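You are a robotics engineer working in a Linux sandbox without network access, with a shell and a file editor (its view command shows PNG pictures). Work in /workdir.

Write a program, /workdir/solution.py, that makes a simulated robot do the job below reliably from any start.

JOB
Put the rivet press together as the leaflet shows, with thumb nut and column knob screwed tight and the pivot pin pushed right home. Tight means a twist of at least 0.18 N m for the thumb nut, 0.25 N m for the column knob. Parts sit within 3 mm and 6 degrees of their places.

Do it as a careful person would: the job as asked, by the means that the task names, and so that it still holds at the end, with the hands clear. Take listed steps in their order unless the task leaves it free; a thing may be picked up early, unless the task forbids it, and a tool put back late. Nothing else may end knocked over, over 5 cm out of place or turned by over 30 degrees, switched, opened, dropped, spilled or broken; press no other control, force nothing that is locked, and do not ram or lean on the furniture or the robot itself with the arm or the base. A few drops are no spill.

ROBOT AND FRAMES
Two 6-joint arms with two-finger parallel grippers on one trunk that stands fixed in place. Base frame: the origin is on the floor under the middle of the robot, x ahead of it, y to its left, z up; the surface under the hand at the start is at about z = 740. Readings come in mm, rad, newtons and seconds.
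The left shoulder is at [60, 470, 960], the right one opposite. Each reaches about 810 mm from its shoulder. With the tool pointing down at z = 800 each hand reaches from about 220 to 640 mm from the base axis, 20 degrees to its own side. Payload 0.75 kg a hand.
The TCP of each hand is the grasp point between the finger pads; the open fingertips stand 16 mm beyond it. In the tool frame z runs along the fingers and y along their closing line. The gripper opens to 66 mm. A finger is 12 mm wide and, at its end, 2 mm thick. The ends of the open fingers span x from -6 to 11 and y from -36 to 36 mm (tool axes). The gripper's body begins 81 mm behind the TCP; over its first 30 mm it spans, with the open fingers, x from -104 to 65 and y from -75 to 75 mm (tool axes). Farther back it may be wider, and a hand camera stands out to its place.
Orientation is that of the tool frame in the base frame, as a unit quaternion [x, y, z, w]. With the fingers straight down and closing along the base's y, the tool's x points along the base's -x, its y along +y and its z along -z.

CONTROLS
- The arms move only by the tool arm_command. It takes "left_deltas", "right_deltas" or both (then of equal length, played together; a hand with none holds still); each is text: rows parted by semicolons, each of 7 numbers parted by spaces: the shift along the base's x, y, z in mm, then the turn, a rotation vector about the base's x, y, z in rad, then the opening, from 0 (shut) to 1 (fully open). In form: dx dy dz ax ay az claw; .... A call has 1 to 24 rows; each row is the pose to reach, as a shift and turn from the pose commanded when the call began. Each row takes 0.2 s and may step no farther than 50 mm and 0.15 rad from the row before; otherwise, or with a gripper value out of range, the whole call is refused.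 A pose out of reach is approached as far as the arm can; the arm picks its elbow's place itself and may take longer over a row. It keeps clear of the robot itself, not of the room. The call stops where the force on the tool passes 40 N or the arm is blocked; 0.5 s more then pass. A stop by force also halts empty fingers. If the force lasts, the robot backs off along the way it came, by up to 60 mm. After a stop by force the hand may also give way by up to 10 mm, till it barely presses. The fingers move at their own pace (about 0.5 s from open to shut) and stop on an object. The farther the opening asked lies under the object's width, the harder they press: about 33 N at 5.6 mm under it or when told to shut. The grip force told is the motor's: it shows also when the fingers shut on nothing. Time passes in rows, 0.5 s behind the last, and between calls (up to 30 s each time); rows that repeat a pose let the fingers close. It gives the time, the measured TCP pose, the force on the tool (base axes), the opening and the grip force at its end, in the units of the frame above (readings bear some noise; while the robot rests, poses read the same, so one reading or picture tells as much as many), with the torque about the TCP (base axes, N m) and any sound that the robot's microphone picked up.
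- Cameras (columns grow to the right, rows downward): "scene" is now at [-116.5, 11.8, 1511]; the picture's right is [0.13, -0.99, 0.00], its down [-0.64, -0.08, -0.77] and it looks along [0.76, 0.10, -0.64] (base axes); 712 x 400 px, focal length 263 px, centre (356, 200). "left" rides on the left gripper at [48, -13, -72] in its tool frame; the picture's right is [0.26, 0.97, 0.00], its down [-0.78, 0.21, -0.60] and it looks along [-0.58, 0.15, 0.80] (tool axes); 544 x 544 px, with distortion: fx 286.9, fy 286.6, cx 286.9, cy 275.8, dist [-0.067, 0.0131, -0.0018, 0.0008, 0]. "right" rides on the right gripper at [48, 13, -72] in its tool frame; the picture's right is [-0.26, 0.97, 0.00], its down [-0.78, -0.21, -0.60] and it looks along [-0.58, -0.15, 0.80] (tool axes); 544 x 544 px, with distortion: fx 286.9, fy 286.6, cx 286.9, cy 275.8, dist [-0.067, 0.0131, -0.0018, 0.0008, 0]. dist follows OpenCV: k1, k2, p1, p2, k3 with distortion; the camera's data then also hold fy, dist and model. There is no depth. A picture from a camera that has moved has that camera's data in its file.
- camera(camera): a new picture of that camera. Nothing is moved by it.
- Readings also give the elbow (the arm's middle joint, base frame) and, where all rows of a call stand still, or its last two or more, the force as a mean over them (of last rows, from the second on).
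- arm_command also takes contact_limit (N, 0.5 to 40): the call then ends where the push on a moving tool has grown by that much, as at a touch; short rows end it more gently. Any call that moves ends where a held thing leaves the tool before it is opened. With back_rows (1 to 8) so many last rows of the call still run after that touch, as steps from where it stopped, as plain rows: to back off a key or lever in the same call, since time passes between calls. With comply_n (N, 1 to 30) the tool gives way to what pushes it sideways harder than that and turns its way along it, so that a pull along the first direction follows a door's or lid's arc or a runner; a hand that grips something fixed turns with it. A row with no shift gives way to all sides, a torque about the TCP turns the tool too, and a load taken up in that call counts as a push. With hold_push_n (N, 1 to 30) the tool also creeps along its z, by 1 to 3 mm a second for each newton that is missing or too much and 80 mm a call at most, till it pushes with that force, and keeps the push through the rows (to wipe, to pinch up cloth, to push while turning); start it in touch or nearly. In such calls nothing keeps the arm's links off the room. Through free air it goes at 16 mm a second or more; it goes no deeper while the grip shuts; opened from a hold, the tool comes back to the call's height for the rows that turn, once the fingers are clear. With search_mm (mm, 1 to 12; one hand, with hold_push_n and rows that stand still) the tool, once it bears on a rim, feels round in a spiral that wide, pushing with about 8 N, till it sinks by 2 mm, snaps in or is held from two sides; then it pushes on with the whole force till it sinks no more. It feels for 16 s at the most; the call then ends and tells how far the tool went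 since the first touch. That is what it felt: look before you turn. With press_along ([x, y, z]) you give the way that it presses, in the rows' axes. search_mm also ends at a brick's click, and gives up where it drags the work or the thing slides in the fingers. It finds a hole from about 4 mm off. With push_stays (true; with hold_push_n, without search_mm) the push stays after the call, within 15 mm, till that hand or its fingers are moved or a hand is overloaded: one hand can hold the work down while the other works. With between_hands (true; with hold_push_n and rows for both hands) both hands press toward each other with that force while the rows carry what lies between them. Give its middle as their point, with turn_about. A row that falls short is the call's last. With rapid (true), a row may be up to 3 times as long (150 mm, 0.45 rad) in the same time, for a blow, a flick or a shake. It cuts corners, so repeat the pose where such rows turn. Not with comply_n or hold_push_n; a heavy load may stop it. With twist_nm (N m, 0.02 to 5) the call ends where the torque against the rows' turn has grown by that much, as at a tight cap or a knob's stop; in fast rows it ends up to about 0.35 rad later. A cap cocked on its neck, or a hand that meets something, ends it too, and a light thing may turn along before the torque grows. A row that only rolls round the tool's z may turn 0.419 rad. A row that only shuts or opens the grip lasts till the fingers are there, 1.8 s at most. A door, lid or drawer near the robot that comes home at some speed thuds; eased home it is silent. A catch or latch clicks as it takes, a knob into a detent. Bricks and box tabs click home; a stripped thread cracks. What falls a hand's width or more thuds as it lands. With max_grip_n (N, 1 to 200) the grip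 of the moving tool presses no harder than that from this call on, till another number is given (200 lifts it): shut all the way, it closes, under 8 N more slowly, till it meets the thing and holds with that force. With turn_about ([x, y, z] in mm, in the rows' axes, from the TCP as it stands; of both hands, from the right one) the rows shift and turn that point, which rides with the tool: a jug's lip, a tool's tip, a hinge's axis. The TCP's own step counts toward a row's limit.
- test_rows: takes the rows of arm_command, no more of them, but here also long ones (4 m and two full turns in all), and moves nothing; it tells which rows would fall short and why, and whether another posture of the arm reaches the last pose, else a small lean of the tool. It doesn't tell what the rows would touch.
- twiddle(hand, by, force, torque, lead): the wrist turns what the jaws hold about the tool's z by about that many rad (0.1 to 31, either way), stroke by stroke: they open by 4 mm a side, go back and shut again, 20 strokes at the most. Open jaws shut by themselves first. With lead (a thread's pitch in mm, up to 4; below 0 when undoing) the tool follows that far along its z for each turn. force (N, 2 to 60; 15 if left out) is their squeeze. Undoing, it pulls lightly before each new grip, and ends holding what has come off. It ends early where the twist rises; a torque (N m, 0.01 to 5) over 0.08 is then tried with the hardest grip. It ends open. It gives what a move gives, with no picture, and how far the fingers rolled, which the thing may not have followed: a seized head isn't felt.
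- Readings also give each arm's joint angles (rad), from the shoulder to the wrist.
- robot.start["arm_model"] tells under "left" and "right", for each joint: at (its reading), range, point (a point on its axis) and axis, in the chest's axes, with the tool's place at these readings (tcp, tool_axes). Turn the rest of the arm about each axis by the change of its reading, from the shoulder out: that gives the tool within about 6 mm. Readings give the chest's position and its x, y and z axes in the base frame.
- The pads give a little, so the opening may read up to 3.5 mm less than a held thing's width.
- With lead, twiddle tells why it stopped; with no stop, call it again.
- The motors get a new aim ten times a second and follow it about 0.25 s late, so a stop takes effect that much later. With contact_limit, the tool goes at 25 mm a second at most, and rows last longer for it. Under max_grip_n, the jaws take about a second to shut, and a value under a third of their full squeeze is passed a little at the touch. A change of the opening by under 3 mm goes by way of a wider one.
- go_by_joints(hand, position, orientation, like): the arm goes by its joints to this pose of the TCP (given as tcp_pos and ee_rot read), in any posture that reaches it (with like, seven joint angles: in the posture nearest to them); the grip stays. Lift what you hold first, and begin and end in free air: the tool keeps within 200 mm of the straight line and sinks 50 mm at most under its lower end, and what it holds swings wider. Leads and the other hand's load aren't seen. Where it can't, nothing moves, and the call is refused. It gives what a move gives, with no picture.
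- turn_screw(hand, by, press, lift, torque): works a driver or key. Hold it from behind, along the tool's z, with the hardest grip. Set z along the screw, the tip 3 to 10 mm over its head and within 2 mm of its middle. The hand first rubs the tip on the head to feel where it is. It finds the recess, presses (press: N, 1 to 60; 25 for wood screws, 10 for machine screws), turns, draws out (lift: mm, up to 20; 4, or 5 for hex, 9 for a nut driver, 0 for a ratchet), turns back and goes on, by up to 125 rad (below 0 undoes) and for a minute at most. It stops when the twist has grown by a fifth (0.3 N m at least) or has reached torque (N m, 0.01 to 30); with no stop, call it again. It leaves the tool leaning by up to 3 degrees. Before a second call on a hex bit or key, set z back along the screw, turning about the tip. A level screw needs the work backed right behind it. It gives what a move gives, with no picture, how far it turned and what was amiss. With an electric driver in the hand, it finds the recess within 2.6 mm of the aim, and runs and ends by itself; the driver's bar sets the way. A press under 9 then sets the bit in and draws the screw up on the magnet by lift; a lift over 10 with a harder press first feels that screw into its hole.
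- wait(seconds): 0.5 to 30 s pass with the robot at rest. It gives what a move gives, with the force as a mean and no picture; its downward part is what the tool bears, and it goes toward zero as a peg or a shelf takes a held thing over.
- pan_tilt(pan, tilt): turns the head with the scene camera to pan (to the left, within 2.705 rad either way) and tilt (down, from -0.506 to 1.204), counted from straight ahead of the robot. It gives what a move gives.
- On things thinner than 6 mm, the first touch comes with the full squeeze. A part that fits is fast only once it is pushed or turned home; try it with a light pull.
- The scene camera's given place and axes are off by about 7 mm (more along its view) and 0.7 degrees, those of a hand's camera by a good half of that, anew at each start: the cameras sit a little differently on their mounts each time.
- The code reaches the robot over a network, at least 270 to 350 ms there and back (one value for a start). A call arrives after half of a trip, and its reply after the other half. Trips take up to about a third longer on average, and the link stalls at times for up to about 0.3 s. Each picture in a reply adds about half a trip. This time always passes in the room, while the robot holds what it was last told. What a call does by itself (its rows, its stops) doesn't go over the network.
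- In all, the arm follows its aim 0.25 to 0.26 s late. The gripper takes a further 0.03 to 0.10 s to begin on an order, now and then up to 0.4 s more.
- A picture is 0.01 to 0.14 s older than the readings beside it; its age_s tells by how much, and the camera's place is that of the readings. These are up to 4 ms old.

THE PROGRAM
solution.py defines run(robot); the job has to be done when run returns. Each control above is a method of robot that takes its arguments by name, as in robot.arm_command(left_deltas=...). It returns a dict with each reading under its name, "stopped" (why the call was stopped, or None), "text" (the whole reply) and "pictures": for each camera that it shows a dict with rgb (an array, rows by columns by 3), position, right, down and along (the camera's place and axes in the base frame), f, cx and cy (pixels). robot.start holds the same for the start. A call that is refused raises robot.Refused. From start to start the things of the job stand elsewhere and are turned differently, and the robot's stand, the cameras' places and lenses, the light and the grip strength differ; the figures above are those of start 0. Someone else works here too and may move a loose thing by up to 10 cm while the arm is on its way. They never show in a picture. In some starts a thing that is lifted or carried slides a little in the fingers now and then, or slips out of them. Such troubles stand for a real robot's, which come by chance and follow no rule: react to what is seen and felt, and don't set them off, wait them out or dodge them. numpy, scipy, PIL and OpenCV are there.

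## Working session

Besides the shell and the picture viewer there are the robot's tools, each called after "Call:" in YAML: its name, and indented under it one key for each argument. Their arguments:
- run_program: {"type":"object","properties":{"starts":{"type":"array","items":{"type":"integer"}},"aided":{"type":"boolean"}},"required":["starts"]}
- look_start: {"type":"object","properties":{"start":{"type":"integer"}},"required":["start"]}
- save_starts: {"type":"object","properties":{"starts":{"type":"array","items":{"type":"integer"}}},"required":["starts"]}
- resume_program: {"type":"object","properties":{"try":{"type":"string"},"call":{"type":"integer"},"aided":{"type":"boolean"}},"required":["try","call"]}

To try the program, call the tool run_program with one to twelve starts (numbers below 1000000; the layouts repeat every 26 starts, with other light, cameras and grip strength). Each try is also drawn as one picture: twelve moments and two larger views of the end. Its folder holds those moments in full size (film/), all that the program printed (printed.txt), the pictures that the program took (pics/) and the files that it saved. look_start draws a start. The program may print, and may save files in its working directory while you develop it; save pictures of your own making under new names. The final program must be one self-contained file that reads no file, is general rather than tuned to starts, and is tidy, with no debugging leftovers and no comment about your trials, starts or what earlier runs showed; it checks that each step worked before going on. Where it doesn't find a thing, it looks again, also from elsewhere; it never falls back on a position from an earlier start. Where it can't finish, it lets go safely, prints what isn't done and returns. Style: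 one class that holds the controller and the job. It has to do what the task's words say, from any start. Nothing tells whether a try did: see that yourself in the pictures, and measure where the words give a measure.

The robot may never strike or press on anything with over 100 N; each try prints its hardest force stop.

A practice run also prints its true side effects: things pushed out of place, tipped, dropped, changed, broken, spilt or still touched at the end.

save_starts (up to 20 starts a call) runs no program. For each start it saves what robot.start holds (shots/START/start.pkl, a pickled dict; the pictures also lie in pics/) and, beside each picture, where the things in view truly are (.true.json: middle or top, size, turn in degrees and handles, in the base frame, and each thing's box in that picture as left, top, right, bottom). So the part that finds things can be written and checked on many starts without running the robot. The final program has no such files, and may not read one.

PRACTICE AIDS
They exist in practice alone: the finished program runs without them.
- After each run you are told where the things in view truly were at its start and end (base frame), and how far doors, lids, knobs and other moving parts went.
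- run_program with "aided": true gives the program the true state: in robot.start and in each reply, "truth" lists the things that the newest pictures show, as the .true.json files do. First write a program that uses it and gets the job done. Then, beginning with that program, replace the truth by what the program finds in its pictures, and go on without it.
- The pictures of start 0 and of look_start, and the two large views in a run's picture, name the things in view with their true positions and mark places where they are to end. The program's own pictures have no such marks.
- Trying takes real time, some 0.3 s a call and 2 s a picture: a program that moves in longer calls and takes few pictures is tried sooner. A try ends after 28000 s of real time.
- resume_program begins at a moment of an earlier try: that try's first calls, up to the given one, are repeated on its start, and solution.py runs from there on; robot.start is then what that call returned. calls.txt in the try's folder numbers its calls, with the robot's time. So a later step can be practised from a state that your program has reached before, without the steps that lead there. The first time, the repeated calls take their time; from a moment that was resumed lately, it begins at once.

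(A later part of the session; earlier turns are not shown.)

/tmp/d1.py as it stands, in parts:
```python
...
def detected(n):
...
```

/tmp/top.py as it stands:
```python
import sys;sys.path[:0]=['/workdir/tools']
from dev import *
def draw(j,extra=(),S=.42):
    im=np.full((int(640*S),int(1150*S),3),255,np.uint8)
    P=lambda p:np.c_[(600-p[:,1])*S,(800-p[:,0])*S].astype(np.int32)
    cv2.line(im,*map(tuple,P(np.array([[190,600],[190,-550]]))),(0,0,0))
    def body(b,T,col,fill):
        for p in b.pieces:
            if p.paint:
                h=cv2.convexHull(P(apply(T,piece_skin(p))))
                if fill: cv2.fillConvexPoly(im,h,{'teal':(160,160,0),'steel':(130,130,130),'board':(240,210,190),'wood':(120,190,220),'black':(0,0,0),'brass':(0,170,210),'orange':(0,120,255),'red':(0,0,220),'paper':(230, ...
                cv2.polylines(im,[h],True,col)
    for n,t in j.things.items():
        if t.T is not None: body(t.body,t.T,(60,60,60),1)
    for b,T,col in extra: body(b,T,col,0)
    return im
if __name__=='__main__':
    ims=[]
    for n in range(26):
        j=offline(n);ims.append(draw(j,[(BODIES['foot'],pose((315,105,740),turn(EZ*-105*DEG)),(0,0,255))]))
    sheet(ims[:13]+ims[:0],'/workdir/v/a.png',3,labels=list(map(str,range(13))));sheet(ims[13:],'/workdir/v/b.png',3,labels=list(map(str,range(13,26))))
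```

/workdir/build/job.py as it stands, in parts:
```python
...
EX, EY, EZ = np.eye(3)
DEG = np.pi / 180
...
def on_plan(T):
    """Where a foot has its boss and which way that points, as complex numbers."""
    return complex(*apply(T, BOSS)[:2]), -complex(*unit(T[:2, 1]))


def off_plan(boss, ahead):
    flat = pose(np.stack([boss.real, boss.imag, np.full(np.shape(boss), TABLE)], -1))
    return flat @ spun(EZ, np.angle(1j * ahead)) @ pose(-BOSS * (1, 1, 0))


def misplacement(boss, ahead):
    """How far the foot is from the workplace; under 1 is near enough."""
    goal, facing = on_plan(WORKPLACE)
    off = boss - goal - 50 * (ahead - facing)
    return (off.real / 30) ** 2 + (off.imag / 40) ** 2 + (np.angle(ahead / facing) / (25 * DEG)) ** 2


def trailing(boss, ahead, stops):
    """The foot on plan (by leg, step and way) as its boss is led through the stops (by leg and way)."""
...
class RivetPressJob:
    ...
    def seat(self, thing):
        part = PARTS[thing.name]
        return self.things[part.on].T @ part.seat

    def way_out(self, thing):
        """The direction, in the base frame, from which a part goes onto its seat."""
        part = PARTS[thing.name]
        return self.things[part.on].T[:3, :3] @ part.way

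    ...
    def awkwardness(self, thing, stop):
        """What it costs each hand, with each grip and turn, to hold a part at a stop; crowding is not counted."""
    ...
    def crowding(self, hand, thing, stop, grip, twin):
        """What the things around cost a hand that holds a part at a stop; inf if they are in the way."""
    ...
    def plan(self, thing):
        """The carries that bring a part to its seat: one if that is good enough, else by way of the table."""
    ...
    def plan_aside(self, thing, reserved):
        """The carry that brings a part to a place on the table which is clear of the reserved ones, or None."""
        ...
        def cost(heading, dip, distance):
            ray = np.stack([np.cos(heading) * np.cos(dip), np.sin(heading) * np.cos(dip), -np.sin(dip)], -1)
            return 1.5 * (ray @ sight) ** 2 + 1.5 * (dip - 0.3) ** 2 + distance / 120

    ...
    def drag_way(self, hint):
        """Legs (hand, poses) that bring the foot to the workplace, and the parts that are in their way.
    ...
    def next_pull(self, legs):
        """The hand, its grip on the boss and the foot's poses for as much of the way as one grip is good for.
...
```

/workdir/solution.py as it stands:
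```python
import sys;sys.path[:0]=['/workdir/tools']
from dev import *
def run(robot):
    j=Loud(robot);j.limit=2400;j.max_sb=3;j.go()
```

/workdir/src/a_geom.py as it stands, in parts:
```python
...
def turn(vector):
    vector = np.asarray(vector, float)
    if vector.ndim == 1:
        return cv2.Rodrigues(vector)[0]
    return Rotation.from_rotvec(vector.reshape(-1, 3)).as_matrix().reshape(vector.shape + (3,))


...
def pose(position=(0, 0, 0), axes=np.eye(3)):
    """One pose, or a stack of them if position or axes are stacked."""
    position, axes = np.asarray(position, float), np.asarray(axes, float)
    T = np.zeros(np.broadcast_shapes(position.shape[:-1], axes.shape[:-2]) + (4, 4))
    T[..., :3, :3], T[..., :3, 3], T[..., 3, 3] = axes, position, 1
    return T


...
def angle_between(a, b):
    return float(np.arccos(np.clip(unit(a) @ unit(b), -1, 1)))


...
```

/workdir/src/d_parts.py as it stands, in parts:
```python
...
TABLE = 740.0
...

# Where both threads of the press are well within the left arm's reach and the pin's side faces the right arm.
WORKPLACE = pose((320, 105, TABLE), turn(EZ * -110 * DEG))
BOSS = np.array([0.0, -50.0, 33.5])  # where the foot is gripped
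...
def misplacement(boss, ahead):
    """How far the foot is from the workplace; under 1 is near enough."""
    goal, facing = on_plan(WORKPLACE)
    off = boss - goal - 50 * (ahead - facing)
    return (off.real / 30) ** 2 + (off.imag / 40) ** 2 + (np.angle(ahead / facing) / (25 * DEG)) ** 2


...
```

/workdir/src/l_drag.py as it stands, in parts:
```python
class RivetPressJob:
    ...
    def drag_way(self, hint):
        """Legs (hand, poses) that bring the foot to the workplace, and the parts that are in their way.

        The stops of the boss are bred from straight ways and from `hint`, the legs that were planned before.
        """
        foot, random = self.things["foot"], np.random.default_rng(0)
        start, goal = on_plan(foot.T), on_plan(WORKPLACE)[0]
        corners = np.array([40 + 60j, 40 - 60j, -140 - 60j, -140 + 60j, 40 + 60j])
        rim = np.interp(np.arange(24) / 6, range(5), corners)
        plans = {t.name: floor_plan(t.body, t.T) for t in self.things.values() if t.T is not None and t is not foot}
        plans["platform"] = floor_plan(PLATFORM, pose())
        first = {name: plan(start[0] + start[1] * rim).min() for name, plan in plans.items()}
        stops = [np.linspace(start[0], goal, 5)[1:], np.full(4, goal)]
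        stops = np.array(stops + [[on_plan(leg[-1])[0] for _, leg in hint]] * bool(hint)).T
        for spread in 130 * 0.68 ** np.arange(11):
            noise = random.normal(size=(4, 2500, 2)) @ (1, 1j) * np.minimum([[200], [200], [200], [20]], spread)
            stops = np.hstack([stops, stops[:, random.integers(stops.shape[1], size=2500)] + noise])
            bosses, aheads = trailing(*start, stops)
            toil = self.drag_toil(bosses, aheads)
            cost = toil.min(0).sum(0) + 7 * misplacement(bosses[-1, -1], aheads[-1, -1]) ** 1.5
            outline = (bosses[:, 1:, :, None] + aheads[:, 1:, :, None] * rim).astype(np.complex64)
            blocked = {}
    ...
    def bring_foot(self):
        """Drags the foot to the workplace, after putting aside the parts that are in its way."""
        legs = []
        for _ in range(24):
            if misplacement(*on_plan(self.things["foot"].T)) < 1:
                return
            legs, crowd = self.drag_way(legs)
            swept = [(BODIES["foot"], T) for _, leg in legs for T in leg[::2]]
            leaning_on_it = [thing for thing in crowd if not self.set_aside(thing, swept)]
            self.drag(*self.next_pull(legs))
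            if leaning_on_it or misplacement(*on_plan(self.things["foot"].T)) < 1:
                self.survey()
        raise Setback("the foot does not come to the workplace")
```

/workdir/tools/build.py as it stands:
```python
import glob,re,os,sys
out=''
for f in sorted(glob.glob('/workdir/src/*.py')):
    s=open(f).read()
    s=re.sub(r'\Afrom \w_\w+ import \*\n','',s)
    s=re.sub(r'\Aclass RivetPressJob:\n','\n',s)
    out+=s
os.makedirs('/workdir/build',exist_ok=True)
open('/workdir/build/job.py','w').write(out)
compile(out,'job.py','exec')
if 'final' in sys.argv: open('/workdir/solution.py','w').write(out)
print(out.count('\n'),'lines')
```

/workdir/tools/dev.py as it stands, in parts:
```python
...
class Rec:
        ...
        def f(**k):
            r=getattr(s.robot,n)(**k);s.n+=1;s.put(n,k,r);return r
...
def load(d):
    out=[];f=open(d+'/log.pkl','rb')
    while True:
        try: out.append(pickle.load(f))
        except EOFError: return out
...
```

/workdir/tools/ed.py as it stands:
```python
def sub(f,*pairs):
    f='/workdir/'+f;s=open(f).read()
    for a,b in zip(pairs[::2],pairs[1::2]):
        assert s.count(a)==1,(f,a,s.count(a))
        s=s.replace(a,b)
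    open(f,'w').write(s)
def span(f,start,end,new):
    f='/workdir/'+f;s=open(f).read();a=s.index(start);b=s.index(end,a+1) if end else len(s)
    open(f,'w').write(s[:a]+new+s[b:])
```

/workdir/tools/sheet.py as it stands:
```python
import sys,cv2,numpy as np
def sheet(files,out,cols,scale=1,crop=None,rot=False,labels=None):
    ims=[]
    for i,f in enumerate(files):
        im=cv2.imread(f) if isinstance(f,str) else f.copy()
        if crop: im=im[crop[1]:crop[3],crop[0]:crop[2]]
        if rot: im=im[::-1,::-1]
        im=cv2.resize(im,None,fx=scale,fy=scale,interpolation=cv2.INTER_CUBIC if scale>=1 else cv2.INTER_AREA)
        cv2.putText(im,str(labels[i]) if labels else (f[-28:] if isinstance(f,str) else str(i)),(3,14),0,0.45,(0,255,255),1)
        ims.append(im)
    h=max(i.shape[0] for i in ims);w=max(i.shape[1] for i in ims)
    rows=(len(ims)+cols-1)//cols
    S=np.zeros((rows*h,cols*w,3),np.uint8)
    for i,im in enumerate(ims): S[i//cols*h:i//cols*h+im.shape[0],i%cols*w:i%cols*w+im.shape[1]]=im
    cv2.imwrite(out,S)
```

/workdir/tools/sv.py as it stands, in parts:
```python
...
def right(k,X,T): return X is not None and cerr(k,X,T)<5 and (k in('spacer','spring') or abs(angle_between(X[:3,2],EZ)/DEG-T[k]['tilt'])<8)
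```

```bash
cd /workdir && cat > /tmp/c1.py <<'E'
import sys;sys.path[:0]=['/workdir/tools','/tmp']
from d1 import *
def sim(n,trail):
    j=detected(n);foot=j.things['foot'];legs=[];o=[];t0=time.time();ex=[];rng=np.random.default_rng(n)
    for k in range(24):
        if misplacement(*on_plan(foot.T))<1: break
        legs,crowd=j.drag_way(legs);c=j.debug[0]
        swept=[(BODIES["foot"], T) for _, leg in legs for T in leg[::2]]
        for th in crowd:
            l=j.plan_aside(th,swept)
            if l: th.T=l.stop.T@l.turn;o.append('['+th.name+']')
            else: o.append('['+th.name+' STUCK]');th.T=None
        try: h,g,poses=j.next_pull(legs)
        except Setback as e: o.append(str(e));break
        b,a=on_plan(foot.T);e=on_plan(poses[-1])[0];e=b+(e-b)*rng.uniform(.85,1)+complex(*rng.normal(size=2)*3)
        job.TRAIL=trail;B,A=trailing(b,a,np.array([[e]]));job.TRAIL=160.
        foot.T=off_plan(B[0,-1,0],A[0,-1,0]);ex.append((BODIES['foot'],foot.T,(0,0,255) if h.side>0 else (255,0,0)))
        o.append('%s%.0f/%.0f(%.0f)'%(h.name[0],abs(e-b),angle_between(g[:3,2],-EZ)/DEG,c))
    print(n-26,trail,k,'mis %.2f'%misplacement(*on_plan(foot.T)),'%.0fs'%(time.time()-t0),' '.join(o),flush=True)
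    return draw(j,ex)
part=int(sys.argv[1]);ims=[];ns=[int(a) for a in sys.argv[2:]] or list(range(part,26,2))
for n in ns: ims.append(sim(n+26,(140,190,165)[n%3]))
sheet(ims,'/workdir/v/%s.png'%'ab'[part],3,labels=[str(n) for n in ns])
E
(python3 /tmp/c1.py 0 > /tmp/c0.txt 2>&1 &  python3 /tmp/c1.py 1 > /tmp/c1.txt 2>&1; wait); cat /tmp/c0.txt /tmp/c1.txt
```

```text
0 140 3 mis 0.09 12s l89/30(3) l77/0(2) l90/0(1)
2 165 20 mis 0.47 69s r87/0(20) r51/10(19) l60/0(19) [guide] r55/0(18) l62/10(15) l44/0(14) l41/0(14) l58/0(11) l57/0(11) l75/0(12) l41/0(11) l76/0(10) l47/0(11) l75/0(10) l61/0(9) l62/0(10) l48/0(9) l58/0(10) l28/0(7) l75/0(8)
4 190 10 mis 0.70 40s l60/10(5) l73/0(4) l39/10(4) l58/10(4) l47/10(3) l62/0(4) l49/0(5) l40/0(3) l47/0(3) l55/0(4)
6 140 4 mis 0.10 15s [die] l58/30(8) l70/20(3) l78/0(2) l80/0(1)
8 165 14 mis 0.27 46s [head] [spring] r53/30(21) r57/10(11) r62/0(11) r70/10(10) l50/10(9) l56/10(8) l40/0(8) l51/0(7) l55/0(7) l28/0(5) l67/0(4) l25/0(4) l71/0(3) l79/0(2)
10 190 1 mis 0.11 4s l72/0(1)
12 140 5 mis 0.67 20s [spacer] r25/20(12) l37/30(6) l90/20(6) l28/0(5) l78/0(4)
14 165 3 mis 0.26 12s l48/10(3) l51/0(2) l63/0(1)
16 190 2 mis 0.85 8s [die] l85/20(7) l100/0(2)
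18 140 5 mis 0.63 23s r64/30(7) l77/20(6) l43/0(5) l66/0(5) l38/0(4)
20 165 10 mis 0.23 38s [head] l36/0(14) l56/0(8) r84/30(7) r97/0(6) r62/10(5) r63/0(4) l63/0(3) l30/0(2) l41/10(2) l41/0(1)
22 190 3 mis 0.49 11s [head STUCK] l65/20(5) l77/0(4) l83/0(3)
24 140 13 mis 0.22 42s [spring] l80/0(18) l77/0(12) l53/0(9) l50/0(9) r77/20(8) r73/0(7) r71/0(6) r56/0(5) r56/0(4) r68/0(3) l53/0(2) l52/0(2) l51/0(1)
1 190 6 mis 0.37 24s [spring] l36/30(9) l28/20(5) l43/10(5) [spacer] l71/10(7) l71/0(2) l64/0(2)
3 140 6 mis 0.45 24s [die] [ram] r43/30(13) r63/30(5) l60/20(4) l56/10(3) l48/0(3) l45/0(3)
5 165 6 mis 0.26 21s r39/10(4) r36/0(4) l47/10(3) l54/10(2) l56/0(2) l49/10(1)
7 190 15 mis 0.69 53s [die] [ram] r86/20(19) r69/0(10) r68/0(9) r60/10(8) l50/10(7) l70/0(7) l68/0(6) l55/0(5) l67/0(4) l52/0(3) l38/0(4) l58/0(5) l50/0(3) l48/0(3) l51/0(3)
9 140 11 mis 0.24 39s [guide] r60/20(15) l61/10(9) l54/0(8) l75/0(7) l72/0(6) l77/0(5) l60/0(4) l58/0(3) l51/0(2) l30/0(2) l42/0(1)
11 165 7 mis 0.18 28s [spacer] [head] l52/30(18) l50/20(5) l80/20(5) r75/30(4) l64/0(2) l37/10(1) l36/0(1)
13 190 4 mis 0.23 16s [spacer] l18/30(8) l59/10(4) l51/0(3) l67/0(2)
15 140 3 mis 0.28 12s l83/20(4) l87/0(3) l80/0(2)
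17 165 3 mis 0.08 12s [die] [spring] l78/30(11) l102/10(3) l87/0(1)
19 190 5 mis 0.13 23s r63/30(5) l66/30(4) l51/10(4) l70/0(3) l53/0(2)
21 140 4 mis 0.43 17s [spacer] [ram] l82/30(14) l83/20(4) l80/0(3) l46/0(2)
23 165 6 mis 0.35 25s [ram] r43/30(10) r63/30(5) l72/30(4) l62/0(3) l52/0(3) l29/0(2)
25 190 6 mis 0.59 20s [spacer] [spring] l52/30(19) l55/30(7) l60/30(5) l75/0(4) l67/0(3) l33/0(2)
```

```bash
cd /workdir && python3 /tmp/c1.py 0 2 7 8 4 24 20 && cat /tmp/top.py | head -30
```

```text
2 165 20 mis 0.47 63s r87/0(20) r51/10(19) l60/0(19) [guide] r55/0(18) l62/10(15) l44/0(14) l41/0(14) l58/0(11) l57/0(11) l75/0(12) l41/0(11) l76/0(10) l47/0(11) l75/0(10) l61/0(9) l62/0(10) l48/0(9) l58/0(10) l28/0(7) l75/0(8)
7 190 15 mis 0.69 48s [die] [ram] r86/20(19) r69/0(10) r68/0(9) r60/10(8) l50/10(7) l70/0(7) l68/0(6) l55/0(5) l67/0(4) l52/0(3) l38/0(4) l58/0(5) l50/0(3) l48/0(3) l51/0(3)
8 165 14 mis 0.27 43s [head] [spring] r53/30(21) r57/10(11) r62/0(11) r70/10(10) l50/10(9) l56/10(8) l40/0(8) l51/0(7) l55/0(7) l28/0(5) l67/0(4) l25/0(4) l71/0(3) l79/0(2)
4 190 10 mis 0.70 36s l60/10(5) l73/0(4) l39/10(4) l58/10(4) l47/10(3) l62/0(4) l49/0(5) l40/0(3) l47/0(3) l55/0(4)
24 140 13 mis 0.22 42s [spring] l80/0(18) l77/0(12) l53/0(9) l50/0(9) r77/20(8) r73/0(7) r71/0(6) r56/0(5) r56/0(4) r68/0(3) l53/0(2) l52/0(2) l51/0(1)
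20 165 10 mis 0.23 34s [head] l36/0(14) l56/0(8) r84/30(7) r97/0(6) r62/10(5) r63/0(4) l63/0(3) l30/0(2) l41/10(2) l41/0(1)
import sys;sys.path[:0]=['/workdir/tools']
from dev import *
def draw(j,extra=(),S=.42):
    im=np.full((int(640*S),int(1150*S),3),255,np.uint8)
    P=lambda p:np.c_[(600-p[:,1])*S,(800-p[:,0])*S].astype(np.int32)
    cv2.line(im,*map(tuple,P(np.array([[190,600],[190,-550]]))),(0,0,0))
    def body(b,T,col,fill):
        for p in b.pieces:
            if p.paint:
                h=cv2.convexHull(P(apply(T,piece_skin(p))))
                if fill: cv2.fillConvexPoly(im,h,{'teal':(160,160,0),'steel':(130,130,130),'board':(240,210,190),'wood':(120,190,220),'black':(0,0,0),'brass':(0,170,210),'orange':(0,120,255),'red':(0,0,220),'paper':(230,230,230)}[p.paint])
                cv2.polylines(im,[h],True,col)
    for n,t in j.things.items():
        if t.T is not None: body(t.body,t.T,(60,60,60),1)
    for b,T,col in extra: body(b,T,col,0)
    return im
if __name__=='__main__':
    ims=[]
    for n in range(26):
        j=offline(n);ims.append(draw(j,[(BODIES['foot'],pose((315,105,740),turn(EZ*-105*DEG)),(0,0,255))]))
    sheet(ims[:13]+ims[:0],'/workdir/v/a.png',3,labels=list(map(str,range(13))));sheet(ims[13:],'/workdir/v/b.png',3,labels=list(map(str,range(13,26))))
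```

View /workdir/v/a.png

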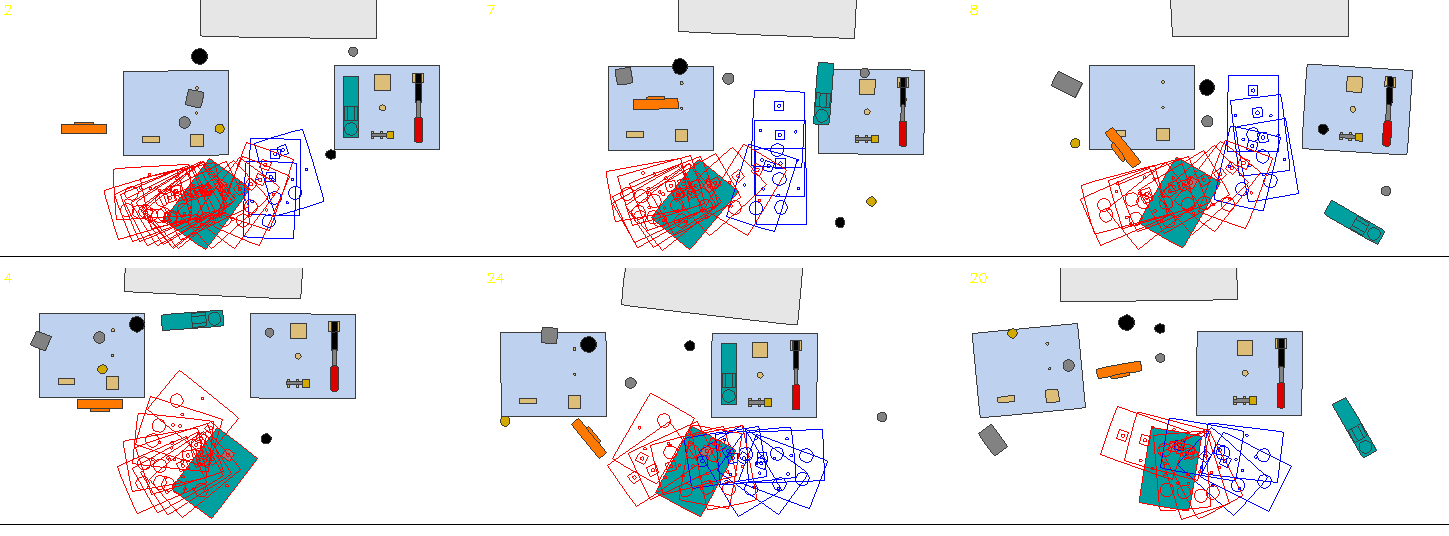

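```bash
cd /workdir && cat > /tmp/w1.py <<'E'
import sys;sys.path[:0]=['/workdir/tools','/tmp']
from d1 import *
j=detected(36)
for k in j.things: j.things[k].T=None
def costs(x,y,yaw):
    for k in j.things: j.things[k].T=None
    j.things['foot'].T=pose((x,y,740),turn(EZ*yaw*DEG));o=[];tot=0
    for k,part in PARTS.items():
        th=j.things[k];stop=Record(T=j.seat(th),way=(part.depth+25)*j.way_out(th),cost=0.,reserved=None)
        c=j.awkwardness(th,stop)+j.grips[k].cost[None,:,None]
        if part.twist: c[:,~j.grips[k].axial]=np.inf
        best=np.inf;bi=None
        for i in zip(*np.unravel_index(np.argsort(c,axis=None)[:60],c.shape)):
            if c[i]>=best: break
            v=c[i]+j.crowding(j.hands[i[0]],th,stop,i[1],i[2])
            if v<best: best,bi=v,i
        o.append('%s%s%.1f'%(k[:3],'' if bi is None else 'LR'[bi[0]],best));tot+=best
        th.T=j.seat(th)
    print((x,y,yaw),'%.1f'%tot,' '.join(o),flush=True)
for a in eval(sys.argv[1]): costs(*a)
E
(python3 /tmp/w1.py "[(320,105,-110),(320,105,-90),(320,65,-110),(350,105,-110),(320,145,-130),(300,105,-150),(300,105,-180),(290,40,-120),(320,200,-110),(380,200,-110),(320,105,-60)]" > /tmp/c0.txt &  python3 /tmp/w1.py "[(320,-105,-70),(320,-105,-90),(320,-105,-110),(320,-65,-70),(320,-65,-90),(350,-105,-90),(320,-145,-90),(350,-145,-90),(300,-105,-40),(300,-105,-140),(300,0,-90),(380,-200,-90)]" > /tmp/c1.txt; wait); cat /tmp/c0.txt /tmp/c1.txt
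```

```text
(320, 105, -110) 4.1 dieL0.6 guiL0.1 thuL0.0 spaL0.0 heaL0.0 knoL0.0 sprL0.5 ramL0.1 levL0.3 pinR2.5
(320, 105, -90) 3.4 dieL0.6 guiL0.1 thuL0.0 spaL0.0 heaL0.0 knoL0.0 sprL0.5 ramL0.1 levL0.4 pinR1.7
(320, 65, -110) 4.8 dieL0.6 guiL0.1 thuL0.0 spaL0.1 heaL0.0 knoL0.6 sprL0.5 ramL0.1 levL0.3 pinR2.5
(350, 105, -110) 4.0 dieL0.6 guiL0.1 thuL0.0 spaL0.1 heaL0.0 knoL0.0 sprL0.5 ramL0.1 levL0.3 pinR2.4
(320, 145, -130) 3.3 dieL0.6 guiL0.1 thuL0.0 spaL0.0 heaL0.0 knoL0.0 sprL0.5 ramL0.0 levL0.3 pinL1.8
(300, 105, -150) 2.6 dieL0.6 guiL0.1 thuL0.0 spaL0.0 heaL0.0 knoL0.0 sprL0.1 ramL0.0 levL0.3 pinR1.4
(300, 105, -180) 3.4 dieL0.6 guiL0.1 thuL0.0 spaL0.0 heaL0.0 knoL0.0 sprL0.5 ramL0.1 levL0.3 pinL1.8
(290, 40, -120) 5.3 dieL0.6 guiL0.1 thuL0.0 spaL0.1 heaL0.0 knoL1.3 sprL0.5 ramL0.1 levL0.3 pinR2.4
(320, 200, -110) 3.6 dieL0.6 guiL0.1 thuL0.0 spaL0.0 heaL0.0 knoL0.0 sprL0.5 ramL0.1 levL0.3 pinL2.0
(380, 200, -110) 3.4 dieL0.6 guiL0.1 thuL0.0 spaL0.0 heaL0.0 knoL0.0 sprL0.5 ramL0.1 levL0.3 pinL1.9
(320, 105, -60) 3.6 dieL0.6 guiL0.1 thuL0.0 spaL0.0 heaL0.1 knoL0.0 sprL1.2 ramL0.1 levL0.4 pinR1.2
(320, -105, -70) 2.6 dieR0.6 guiR0.1 thuR0.0 spaR0.0 heaR0.0 knoR0.0 sprR0.5 ramR0.1 levR0.3 pinR1.0
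(320, -105, -90) 3.1 dieR0.6 guiR0.1 thuR0.0 spaR0.0 heaR0.0 knoR0.0 sprR0.5 ramR0.1 levR0.4 pinR1.4
(320, -105, -110) 4.0 dieR0.6 guiR0.1 thuR0.0 spaR0.0 heaR0.1 knoR0.0 sprR0.5 ramR0.1 levR0.4 pinR2.2
(320, -65, -70) 3.3 dieR0.6 guiR0.1 thuR0.0 spaR0.1 heaR0.0 knoR0.6 sprR0.5 ramR0.1 levR0.3 pinR1.0
(320, -65, -90) 3.2 dieR0.6 guiR0.1 thuR0.0 spaR0.0 heaR0.0 knoR0.0 sprR0.5 ramR0.1 levR0.4 pinR1.5
(350, -105, -90) 3.0 dieR0.6 guiR0.1 thuR0.0 spaR0.0 heaR0.0 knoR0.0 sprR0.5 ramR0.1 levR0.3 pinR1.3
(320, -145, -90) 2.9 dieR0.6 guiR0.1 thuR0.0 spaR0.0 heaR0.0 knoR0.0 sprR0.5 ramR0.1 levR0.3 pinR1.2
(350, -145, -90) 2.8 dieR0.6 guiR0.1 thuR0.0 spaR0.0 heaR0.0 knoR0.0 sprR0.5 ramR0.1 levR0.3 pinR1.1
(300, -105, -40) 2.3 dieR0.6 guiR0.1 thuR0.0 spaR0.0 heaR0.0 knoR0.0 sprR0.1 ramR0.0 levR0.3 pinR1.1
(300, -105, -140) 3.3 dieR0.6 guiR0.1 thuR0.0 spaR0.0 heaR0.0 knoR0.0 sprR0.1 ramR0.0 levR0.4 pinR2.1
(300, 0, -90) inf dieL0.6 guiR0.1 thuR0.0 spaR0.3 heaL0.1 knoL3.1 sprinf ramL0.2 levR0.4 pinR1.7
(380, -200, -90) 2.7 dieR0.6 guiR0.1 thuR0.0 spaR0.0 heaR0.0 knoR0.0 sprR0.5 ramR0.1 levR0.3 pinR1.0
```

```bash
cd /workdir && cat > /tmp/p2.py <<'E'
import sys;sys.path[:0]=['/workdir/tools','/tmp']
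from d1 import *
def sim(n,W):
    j=detected(n);job.WORKPLACE=W
    legs,crowd=j.drag_way([]);swept=[(BODIES["foot"], T) for _, leg in legs for T in leg[::2]];o=[]
    for th in crowd:
        l=j.plan_aside(th,swept)
        if l: th.T=l.stop.T@l.turn
    j.things['foot'].T=legs[-1][1][-1];o=['drag %.0f/%d'%(j.debug[0],len(crowd))];tot=0
    for k in PARTS:
        th=j.things[k];t0=time.time()
        try: L=j.plan(th);l=L[-1];T=l.stop.T@l.turn@l.grip;o.append('%s %s%.0f/%.0f'%(k[:3],''.join(l.hand.name[0] for l in L),L[0].cost,angle_between(T[:3,2],-l.stop.way)/DEG));tot+=L[0].cost
        except Setback as e: o.append(k+' FAIL')
        th.T=j.seat(th)
    print('%2d'%(n-26),'%.0f'%tot,' '.join(o),flush=True)
W=pose((320,105,740),turn(EZ*-110*DEG)) if sys.argv[1]=='L' else pose((320,-115,740),turn(EZ*-70*DEG))
for n in sys.argv[2:]: sim(int(n)+26,W)
E
(python3 /tmp/p2.py L $(seq 0 25) > /tmp/c0.txt 2>&1 &  python3 /tmp/p2.py R $(seq 0 25) > /tmp/c1.txt 2>&1; wait); cat /tmp/c0.txt; echo; cat /tmp/c1.txt
```

```text
 0 61 drag 3/0 die l3/10 gui lrll21/0 thu l3/0 spa l4/40 hea l4/20 kno l3/0 spr r6/40 ram r6/50 lev rl6/10 pin r5/40
 1 50 drag 9/1 die l3/0 gui l3/0 thu l3/0 spa l3/0 hea rl8/20 kno lrl10/0 spr l3/0 ram r7/50 lev rl6/0 pin r6/40
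 2 50 drag 20/0 die l3/10 gui l4/10 thu l3/0 spa l3/10 hea r5/30 kno ll6/0 spr r7/50 ram l6/50 lev rl7/20 pin r5/40
 3 50 drag 13/2 die l3/10 gui l3/10 thu l3/0 spa l4/30 hea r6/30 kno lll11/0 spr r6/50 ram l3/20 lev rl6/0 pin r5/40
 4 46 drag 5/0 die l3/0 gui l3/10 thu l3/0 spa l3/10 hea l8/50 kno ll5/0 spr r7/50 ram l3/10 lev rl7/0 pin r6/40
 5 49 drag 4/0 die l4/20 gui l3/10 thu ll7/0 spa l3/0 hea r6/40 kno ll6/0 spr r5/40 ram l5/50 lev rl6/10 pin r5/40
 6 47 drag 8/1 die l3/10 gui l3/10 thu l3/0 spa l5/50 hea rl7/20 kno l4/0 spr r5/40 ram r6/50 lev rl6/10 pin r5/40
 7 51 drag 19/2 die r4/30 gui l3/10 thu ll6/0 spa l3/10 hea r6/40 kno ll6/0 spr rl6/10 ram l6/50 lev rl6/10 pin r6/40
 8 52 drag 21/2 die l3/0 gui l3/0 thu ll5/0 spa l4/40 hea r6/40 kno ll6/0 spr r7/50 ram r6/50 lev rl6/10 pin r6/40
 9 48 drag 15/1 die l3/10 gui l4/10 thu l3/0 spa l3/0 hea rl6/20 kno ll5/0 spr r6/50 ram r6/60 lev rl6/0 pin r6/40
10 43 drag 1/0 die l3/0 gui l3/0 thu l3/0 spa l3/0 hea l6/30 kno l3/0 spr r5/50 ram r6/60 lev rl6/0 pin r6/40
11 44 drag 18/2 die l3/0 gui l3/10 thu l4/0 spa l3/0 hea r6/40 kno ll5/0 spr l4/30 ram r6/50 lev rl6/10 pin r6/40
12 43 drag 12/1 die l5/20 gui l3/0 thu l3/0 spa l3/10 hea rl7/30 kno l3/0 spr r5/40 ram l3/30 lev rl6/10 pin r6/40
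13 51 drag 8/1 die l3/10 gui l3/10 thu ll5/0 spa l3/10 hea r7/40 kno ll5/0 spr r6/50 ram r7/50 lev rl6/0 pin r6/40
14 44 drag 3/0 die l3/0 gui l3/0 thu l3/0 spa l4/30 hea l4/20 kno ll5/0 spr r5/40 ram r6/50 lev rl6/10 pin r6/40
15 46 drag 4/0 die l3/0 gui l3/10 thu l3/0 spa l3/0 hea r7/50 kno ll5/0 spr r5/40 ram r6/50 lev rl6/10 pin r5/40
16 46 drag 7/1 die l3/0 gui l3/10 thu ll5/0 spa l3/0 hea rl8/30 kno ll6/0 spr l3/10 ram r6/50 lev rl6/0 pin r6/40
17 48 drag 11/2 die l3/10 gui l3/10 thu ll5/0 spa l5/50 hea rl8/20 kno l3/0 spr r5/40 ram l5/50 lev rl6/10 pin r5/40
18 45 drag 7/0 die l3/0 gui l3/0 thu l3/0 spa l3/0 hea r6/30 kno l3/0 spr r6/50 ram r7/50 lev rl6/0 pin r5/40
19 52 drag 5/0 die l3/10 gui l3/0 thu l3/0 spa l3/10 hea rl6/10 kno lll11/0 spr rl5/20 ram r6/50 lev rl6/0 pin r6/40
20 42 drag 14/1 die l3/10 gui l3/10 thu l3/0 spa l4/50 hea r6/40 kno ll6/0 spr l3/20 ram l3/30 lev rl6/10 pin r5/40
21 44 drag 14/2 die l3/0 gui l3/10 thu l3/0 spa l3/0 hea r6/40 kno ll5/0 spr r6/50 ram l4/40 lev rl6/10 pin r5/40
22 43 drag 5/1 die l3/0 gui l3/10 thu l3/0 spa l3/0 hea l5/10 kno ll5/0 spr r5/40 ram r6/50 lev rl6/10 pin r6/40
23 43 drag 10/1 die l3/0 gui l3/20 thu l3/0 spa l3/0 hea r7/40 kno l3/0 spr r6/50 ram l3/20 lev rl6/0 pin r5/40
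24 49 drag 18/1 die l3/0 gui l3/10 thu lrl13/0 spa l3/10 hea l5/30 kno l3/0 spr r5/40 ram l3/30 lev rl6/10 pin r5/40
25 44 drag 19/2 die r4/30 gui l3/10 thu l3/0 spa l3/0 hea r5/30 kno ll5/0 spr l3/10 ram r7/50 lev rl6/0 pin r5/40

 0 55 drag 15/1 die l4/30 gui llr16/20 thu lr6/0 spa l5/40 hea r3/20 kno lr6/0 spr r5/40 ram r3/10 lev r3/0 pin r5/40
 1 49 drag 26/3 die l4/30 gui lr5/10 thu lr5/0 spa l4/30 hea r3/0 kno lrr10/0 spr l7/40 ram r3/10 lev r3/10 pin r5/40
 2 42 drag 2/0 die l4/30 gui l5/30 thu lr5/0 spa l4/40 hea r3/10 kno lr6/0 spr r4/30 ram r3/0 lev r3/0 pin r5/40
 3 46 drag 9/1 die l4/30 gui l5/30 thu lr5/0 spa l4/30 hea r3/20 kno lrr11/0 spr r3/10 ram r3/0 lev r3/0 pin r5/40
 4 51 drag 11/1 die l4/30 gui l5/30 thu lr5/0 spa l4/30 hea lr10/20 kno lr6/0 spr r6/50 ram r3/0 lev r4/20 pin r5/40
 5 42 drag 8/1 die l4/30 gui l5/30 thu lr7/0 spa l3/30 hea r3/10 kno lr6/0 spr r3/10 ram r3/0 lev r3/0 pin r5/40
 6 44 drag 15/1 die l4/30 gui l5/30 thu lr5/0 spa lr6/0 hea r4/20 kno lr5/0 spr r3/10 ram r3/0 lev r3/0 pin r5/40
 7 44 drag 11/2 die r3/0 gui lr6/10 thu lr7/0 spa l5/40 hea r3/10 kno lr7/0 spr r3/10 ram r3/10 lev r3/0 pin r5/40
 8 42 drag 13/2 die l4/30 gui l5/30 thu lr6/0 spa l4/40 hea r3/0 kno lr7/0 spr r3/10 ram r3/0 lev r3/0 pin r5/40
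 9 42 drag 19/1 die l4/30 gui l5/30 thu lr5/0 spa l4/40 hea r3/0 kno lr6/0 spr r4/30 ram r3/20 lev r3/0 pin r5/40
10 48 drag 9/0 die l4/30 gui l5/30 thu lr5/0 spa l4/30 hea lr10/30 kno lr5/0 spr r3/20 ram r3/0 lev r3/10 pin r5/40
11 41 drag 27/3 die l4/30 gui l5/30 thu lr5/0 spa l3/30 hea r3/0 kno lr5/0 spr r3/10 ram r3/30 lev r3/0 pin r5/40
12 41 drag 11/2 die l4/30 gui l5/30 thu lr5/0 spa l4/40 hea r3/10 kno lr5/0 spr r3/10 ram r3/0 lev r3/0 pin r5/40
13 43 drag 2/0 die l4/30 gui l5/30 thu lr5/0 spa lr6/0 hea r3/10 kno lr5/0 spr r3/10 ram r3/30 lev r3/0 pin r5/40
14 42 drag 11/1 die l4/30 gui l6/30 thu lr6/0 spa l4/30 hea r3/0 kno lr6/0 spr r3/20 ram r3/0 lev r3/0 pin r5/40
15 43 drag 11/0 die l4/30 gui lr6/10 thu lr5/0 spa l3/30 hea r4/20 kno lr5/0 spr r4/30 ram r3/0 lev r3/10 pin r5/40
16 45 drag 20/1 die l4/30 gui l5/30 thu lr6/0 spa l3/30 hea r4/20 kno lr6/0 spr r6/50 ram r3/10 lev r3/0 pin r5/40
17 45 drag 15/2 die l4/30 gui l5/30 thu lr6/0 spa l6/40 hea r4/20 kno lr6/0 spr r3/10 ram r3/0 lev r3/0 pin r5/40
18 42 drag 5/0 die l4/30 gui lr5/10 thu lr5/0 spa l3/30 hea r3/10 kno lr5/0 spr r3/10 ram r4/40 lev r3/0 pin r5/40
19 44 drag 4/0 die l4/30 gui l5/30 thu lr5/0 spa l3/30 hea r3/10 kno lrr10/0 spr r3/10 ram r3/0 lev r3/0 pin r5/40
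20 50 drag 15/1 die l4/30 gui l5/30 thu lr5/0 spa lr6/0 hea r3/0 kno lr6/0 spr l6/50 ram l7/50 lev r3/10 pin r5/40
21 40 drag 10/1 die l4/30 gui l5/30 thu lr5/0 spa l4/40 hea r3/0 kno lr5/0 spr r3/10 ram r3/10 lev r3/0 pin r5/30
22 45 drag 14/2 die l4/30 gui l5/30 thu lr5/0 spa l3/30 hea lr8/20 kno lr6/0 spr r3/10 ram r3/10 lev r3/0 pin r5/40
23 47 drag 8/1 die l4/30 gui l7/40 thu lr6/0 spa l4/30 hea r7/40 kno lr6/0 spr r3/10 ram r3/10 lev r3/0 pin r5/40
24 55 drag 18/1 die l4/30 gui l5/30 thu llr12/0 spa l4/30 hea r7/50 kno lr5/0 spr r3/10 ram l7/50 lev r3/10 pin r5/40
25 39 drag 20/2 die r3/0 gui l5/30 thu lr6/0 spa r3/10 hea r3/0 kno lr6/0 spr r3/20 ram r3/10 lev r3/0 pin r5/30
```

```bash
cd /workdir && python3 - <<'E'
import sys;sys.path[:0]=['tools']
from ed import *
sub('src/d_parts.py',
"""# Where both threads of the press are well within the left arm's reach and the pin's side faces the right arm.
WORKPLACE = pose((320, 105, TABLE), turn(EZ * -110 * DEG))""",
"""# Here, and at its mirror image, the whole press is well within one arm's reach and the pin's side faces the right.
WORKPLACE = pose((320, 110, TABLE), turn(EZ * -110 * DEG))""",
'''    """How far the foot is from the workplace; under 1 is near enough."""
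    goal, facing = on_plan(WORKPLACE)
''','''    """How far the foot is from the nearer workplace; under 1 is near enough."""
    goal, facing = on_plan(WORKPLACE)
    boss, ahead = np.where(np.imag(boss) < 0, np.conj([boss, ahead]), [boss, ahead])
''',"(25 * DEG)) ** 2","(30 * DEG)) ** 2")
sub('src/l_drag.py',
"""        stops = [np.linspace(start[0], goal, 5)[1:], np.full(4, goal)]
""","""        stops = [np.linspace(a, b, 5)[1:] for b in (goal, goal.conjugate()) for a in (start[0], b)]
""",'''bring the foot to the workplace, and the parts''','''bring the foot to a workplace, and the parts''','''Drags the foot to the workplace,''','''Drags the foot to a workplace,''',"come to the workplace","come to a workplace")
E
python3 tools/build.py; (python3 /tmp/c1.py 0 > /tmp/c0.txt 2>&1 &  python3 /tmp/c1.py 1 > /tmp/c1.txt 2>&1; wait); cat /tmp/c0.txt /tmp/c1.txt
```

```text
2145 lines
0 140 3 mis 0.04 11s l95/30(3) l75/0(2) l88/0(1)
2 165 2 mis 0.22 7s r77/0(2) r68/0(1)
4 190 11 mis 0.58 42s l64/10(5) l69/0(4) l39/10(4) l56/0(4) l53/10(3) l56/0(3) l44/10(4) l39/0(3) l43/10(5) l45/10(3) l76/0(3)
6 140 4 mis 0.06 14s [die] l62/30(8) l70/20(3) l77/0(2) l80/0(1)
8 165 3 mis 0.20 11s [head] [spring] r77/30(12) r87/10(3) r97/0(2)
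10 190 1 mis 0.12 4s l74/0(1)
12 140 4 mis 0.16 16s [spacer] [ram] r77/30(10) r72/10(2) r45/0(1) r46/0(1)
14 165 3 mis 0.10 11s l70/10(2) l63/0(2) l42/0(1)
16 190 4 mis 0.33 16s [die] l79/20(7) r30/20(3) l51/0(2) l46/0(1)
18 140 4 mis 0.16 14s r54/30(4) r64/20(3) r68/0(2) r76/0(1)
20 165 9 mis 0.21 30s [head] l44/0(15) l69/0(8) r75/20(7) r77/0(6) r73/0(5) r63/0(4) l69/0(3) l49/0(2) l68/0(1)
22 190 3 mis 0.35 11s [head STUCK] l67/20(4) l76/0(3) l82/0(2)
24 140 12 mis 0.73 37s [spring] l81/0(17) l78/0(12) l68/0(9) l38/0(8) r86/20(8) r70/0(7) r78/0(6) r52/0(5) r55/0(5) r63/0(4) r77/0(3) r40/0(1)
1 190 5 mis 0.23 18s [spacer] [spring] l67/30(12) l53/20(3) l51/0(3) l74/0(2) l74/0(2)
3 140 4 mis 0.14 15s [ram] r75/30(8) r88/20(3) r53/0(2) r61/0(1)
5 165 7 mis 0.20 25s r37/10(4) r29/0(4) l46/10(3) l38/10(3) l47/0(2) l35/0(2) l43/10(1)
7 190 5 mis 0.29 21s [die] [ram] r80/20(11) r32/10(3) r55/10(3) r62/0(2) r59/0(2)
9 140 10 mis 0.22 35s [guide] r66/20(16) l57/10(9) l55/0(8) l71/0(7) l79/0(6) l75/0(5) l63/0(4) l84/0(3) l37/0(2) l50/0(1)
11 165 7 mis 0.17 29s [spacer] [head] l53/30(18) l52/20(5) l77/20(4) r53/30(3) l64/0(2) l36/0(1) l36/10(1)
13 190 2 mis 0.06 8s r60/0(2) r67/0(1)
15 140 3 mis 0.19 10s l83/20(3) l88/0(2) l80/0(2)
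17 165 4 mis 0.11 15s [die] [spring] l68/30(11) l69/10(3) l65/0(2) l64/0(1)
19 190 3 mis 0.74 11s r76/30(4) r60/10(3) r89/0(2)
21 140 5 mis 0.09 15s [head] l23/30(10) r45/30(3) r96/20(2) r52/0(1) r59/0(1)
23 165 5 mis 0.18 19s [ram] r34/60(8) r68/30(3) r66/10(2) r45/0(2) r51/0(1)
25 190 8 mis 0.41 28s [die] [head] l38/30(20) l49/30(7) r59/20(5) r45/10(4) r57/0(4) l41/30(4) r57/0(3) r39/0(2)
```

```bash
cd /workdir && ls runs/038_start10/ | head -30; tail -32 runs/038_start10/out.txt | cut -c1-220; python3 - <<'E'
import sys;sys.path[:0]=['/workdir/tools']
from dev import *
L=load('runs/038_start10');T={}
for i,(n,k,r) in enumerate(L):
    for t in r.get('truth',[]):
        if t['name'] in ('pivot pin','press head','press lever','press foot','press ram'): T[t['name']]=(i,t)
for k,v in T.items(): print(v)
E
```

```text
calls.txt
cp_lever.pkl
cp_lever_done.pkl
cp_pin.pkl
cp_pin_done.pkl
cp_ram.pkl
cp_ram_done.pkl
cp_spring.pkl
cp_spring_done.pkl
film
film.png
log.pkl
out.txt
pics
printed.txt
solution.py
views
 163   850 look r [-0.2 -0.1 -0.1 | -0.0 0.1 0.0] foot:0.61/1.7 head:0.83/1.5 guide:0.74/0.8 !lever:0.71/1.0 pin:0.68/1.2 spacer:0.72/0.6 thumbn:0.72/0.6 die:0.85/1.0
 164   850 look l [-0.0 -0.2 0.3 | -0.0 -0.0 -0.1] foot:0.66/1.8 lever:0.60/3.6 guide:0.66/1.7 head:0.69/0.7 !ram:0.76/0.2 pin:0.71/0.8 thumbn:0.74/0.8 !spring:0.32/0.9 die:0.82/0.4 spacer:0.61/0.2
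 164   850     (37.8 [-0.4  0.2 -1.1]) true (888.0, 92) h 38.3 miss [-1.2  0.6 -1.6] turn [ 1.8 -0.2  0.6] F [-1.5 -2.9  1.2] gap 16.3
 165   857     rubbed h 36.1 miss [-0.2  0.1  5.6] turn [ 2.3 -1.2  0.7] F [ 1.9  5.  -1.8] gap 16.1
 166   857 look r [-0.1 0.1 0.2 | -0.0 -0.0 0.0] foot:0.55/1.0 head:0.82/1.0 guide:0.76/0.6 !lever:0.70/1.1 pin:0.72/2.2 spacer:0.71/0.7 thumbn:0.67/0.5 die:0.85/0.8 spring:0.62/0.4
 167   857 look l [0.1 0.1 0.1 | 0.0 0.0 -0.0] foot:0.69/0.2 lever:0.76/0.9 guide:0.68/0.5 head:0.69/0.2 !ram:0.82/0.2 pin:0.63/1.0 thumbn:0.73/0.6 !spring:0.22/0.6 die:0.81/0.6 spacer:0.63/0.2
 167   857     (36.1 [-0.2  0.1  5.6]) true (891.0, 87) h 36.1 miss [-0.5  0.3  1.7] turn [-2.   0.6  0.7] F [ 1.9  5.  -1.8] gap 16.1
 167   857 rim 38 True
 169   863     pressed h 28.9 miss [-0.4  0.2  1.8] turn [ 0.9 -0.9  0.1] F [-1.3 -2.   0.2] gap 16.1
 170   868     rubbed h 28.0 miss [-0.4  0.2 -1.7] turn [ 0.6 -1.5  0.6] F [-0.9 -0.8  0.7] gap 16.2
 171   868 look r [0.0 0.2 0.1 | 0.0 0.0 0.0] foot:0.57/0.6 head:0.81/1.0 guide:0.74/0.8 !lever:0.69/1.0 pin:0.75/1.2 spacer:0.74/0.7 thumbn:0.73/0.3 die:0.82/0.9 spring:0.64/0.2
 172   868 look l [0.0 0.1 -0.0 | 0.0 0.0 -0.0] foot:0.65/0.6 lever:0.65/1.8 guide:0.69/0.5 head:0.68/0.4 !ram:0.72/0.7 pin:0.67/0.7 thumbn:0.63/0.8 !spring:0.23/0.6 die:0.79/0.6 spacer:0.64/0.3
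 172   868     (28.0 [-0.4  0.2 -1.7]) true (888.0, 94) h 28.0 miss [-0.6  0.3  1.1] turn [ 3.2 -2.7  0.9] F [-0.9 -0.8  0.7] gap 16.2
 173   876     rubbed h 26.7 miss [-0.3  0.2 -0.8] turn [ 3.  -3.2  1.2] F [-2.1 -1.5  0.6] gap 16.2
 174   876 look r [-0.1 -0.1 -0.0 | -0.1 -0.0 0.0] foot:0.57/1.3 head:0.80/1.2 guide:0.75/0.5 !lever:0.67/0.8 pin:0.70/1.1 spacer:0.73/0.5 thumbn:0.74/0.3 die:0.85/0.7 spring:0.60/0.3
 175   876 look l [0.1 0.1 0.0 | 0.0 -0.0 0.0] foot:0.66/1.0 lever:0.72/1.1 guide:0.68/0.5 head:0.62/0.8 !ram:0.77/0.5 pin:0.65/0.9 thumbn:0.73/0.2 !spring:0.28/1.1 die:0.78/0.8 spacer:0.60/0.8
 175   876     (26.7 [-0.3  0.2 -0.8]) true (886.0, 96) h 27.1 miss [-0.8  0.4  1.5] turn [ 5.2 -4.3  1.7] F [-2.1 -1.5  0.6] gap 16.2
 175   876 rim 29 True
 177   883     pressed h 12.6 miss [-0.4  0.2  0.8] turn [ 1.  -0.4  0. ] F [-1.3  0.4  0.4] gap 16.2
 178   888     rubbed h 11.3 miss [-0.5  0.2 -0.1] turn [ 1.2 -0.9  0.3] F [-2.9 -0.2  5.2] gap 16.2
 179   888 look r [0.2 0.3 0.1 | -0.0 0.0 -0.0] foot:0.55/0.8 head:0.75/0.8 guide:0.69/0.6 !lever:0.67/1.0 pin:0.84/0.6 spacer:0.68/0.9 thumbn:0.72/0.4 !ram:0.95/0.1 die:0.78/0.8 spring:0.66/0.7
 180   888 look l [0.0 0.0 -0.0 | 0.0 0.0 0.0] foot:0.67/0.7 lever:0.59/1.6 guide:0.70/0.3 head:0.66/0.5 pin:0.55/0.5 thumbn:0.71/0.4 !spring:0.26/0.7 die:0.80/0.6 spacer:0.64/0.7
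 180   888     (11.3 [-0.5  0.2 -0.1]) true (889.0, 93) h 10.9 miss [-0.5  0.2  0.9] turn [ 1.9 -1.3  0.4] F [-2.9 -0.2  5.2] gap 16.2
 180   888 rim 14 True
 182   892 look r [-0.0 0.0 -0.4 | 0.0 -0.0 -0.0] foot:0.56/0.8 head:0.74/1.3 !lever:0.71/0.9 guide:0.69/0.5 ram:0.82/0.2 pin:0.84/0.6 spacer:0.68/1.0 thumbn:0.75/1.0 spring:0.61/0.6 die:0.74/0.6
 183   892 look l [-0.0 0.0 0.0 | 0.0 -0.0 -0.0] foot:0.67/0.5 lever:0.75/0.9 guide:0.69/0.2 head:0.67/0.1 thumbn:0.70/0.3 !spring:0.31/0.4 die:0.80/0.4 spacer:0.59/0.4
 183   892     (0.5 [-0.5  0.2  0.8]) true (891.0, 90) h 0.3 miss [-0.8  0.4  0. ] turn [-0.6 -0.2  0.3] F [-5.5 -9.9 -0.9] gap 16.2
 183   892 home True
 187   899 look r [0.0 0.3 0.6 | 0.1 -0.1 -0.0] foot:0.55/1.4 head:0.73/0.9 lever:0.82/1.1 guide:0.70/0.6 pin:0.87/0.6 ram:0.86/0.3 spacer:0.67/0.7 thumbn:0.74/0.6 spring:0.69/0.3 die:0.76/0.5
 188   899 look l [0.0 0.0 -0.0 | 0.0 0.0 -0.0] foot:0.67/0.5 lever:0.70/1.2 guide:0.70/0.3 head:0.67/0.4 pin:0.69/1.0 thumbn:0.71/0.3 !spring:0.33/0.5 die:0.79/0.5 spacer:0.57/0.4
 188   899     done h 0.6 miss [-0.1  0.   0.2] turn [ 0.3 -0.2 -0.5] F  gap 
 188   899 CHECKPOINT pin_done call 415
(188, {'name': 'press foot', 'centre': [392.0, 72.0, 805.0], 'size': [120.0, 180.0, 130.0], 'yaw': -117.0, 'tilt': 0, 'foot_top_z': [740.0, 870.0]})
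(188, {'name': 'press head', 'centre': [393.0, 72.0, 870.0], 'size': [36.0, 146.0, 87.0], 'yaw': -117.0, 'tilt': 2, 'foot_top_z': [825.0, 916.0]})
(188, {'name': 'press ram', 'centre': [347.0, 95.0, 851.0], 'size': [25.0, 25.0, 90.0], 'yaw': -100.0, 'tilt': 2, 'foot_top_z': [806.0, 897.0]})
(188, {'name': 'press lever', 'centre': [316.0, 110.0, 923.0], 'size': [18.0, 164.0, 73.0], 'yaw': -116.0, 'tilt': 2, 'foot_top_z': [884.0, 963.0]})
(188, {'name': 'pivot pin', 'centre': [376.0, 74.0, 901.0], 'size': [18.0, 18.0, 54.0], 'yaw': 151.0, 'tilt': 90, 'foot_top_z': [890.0, 912.0]})
```

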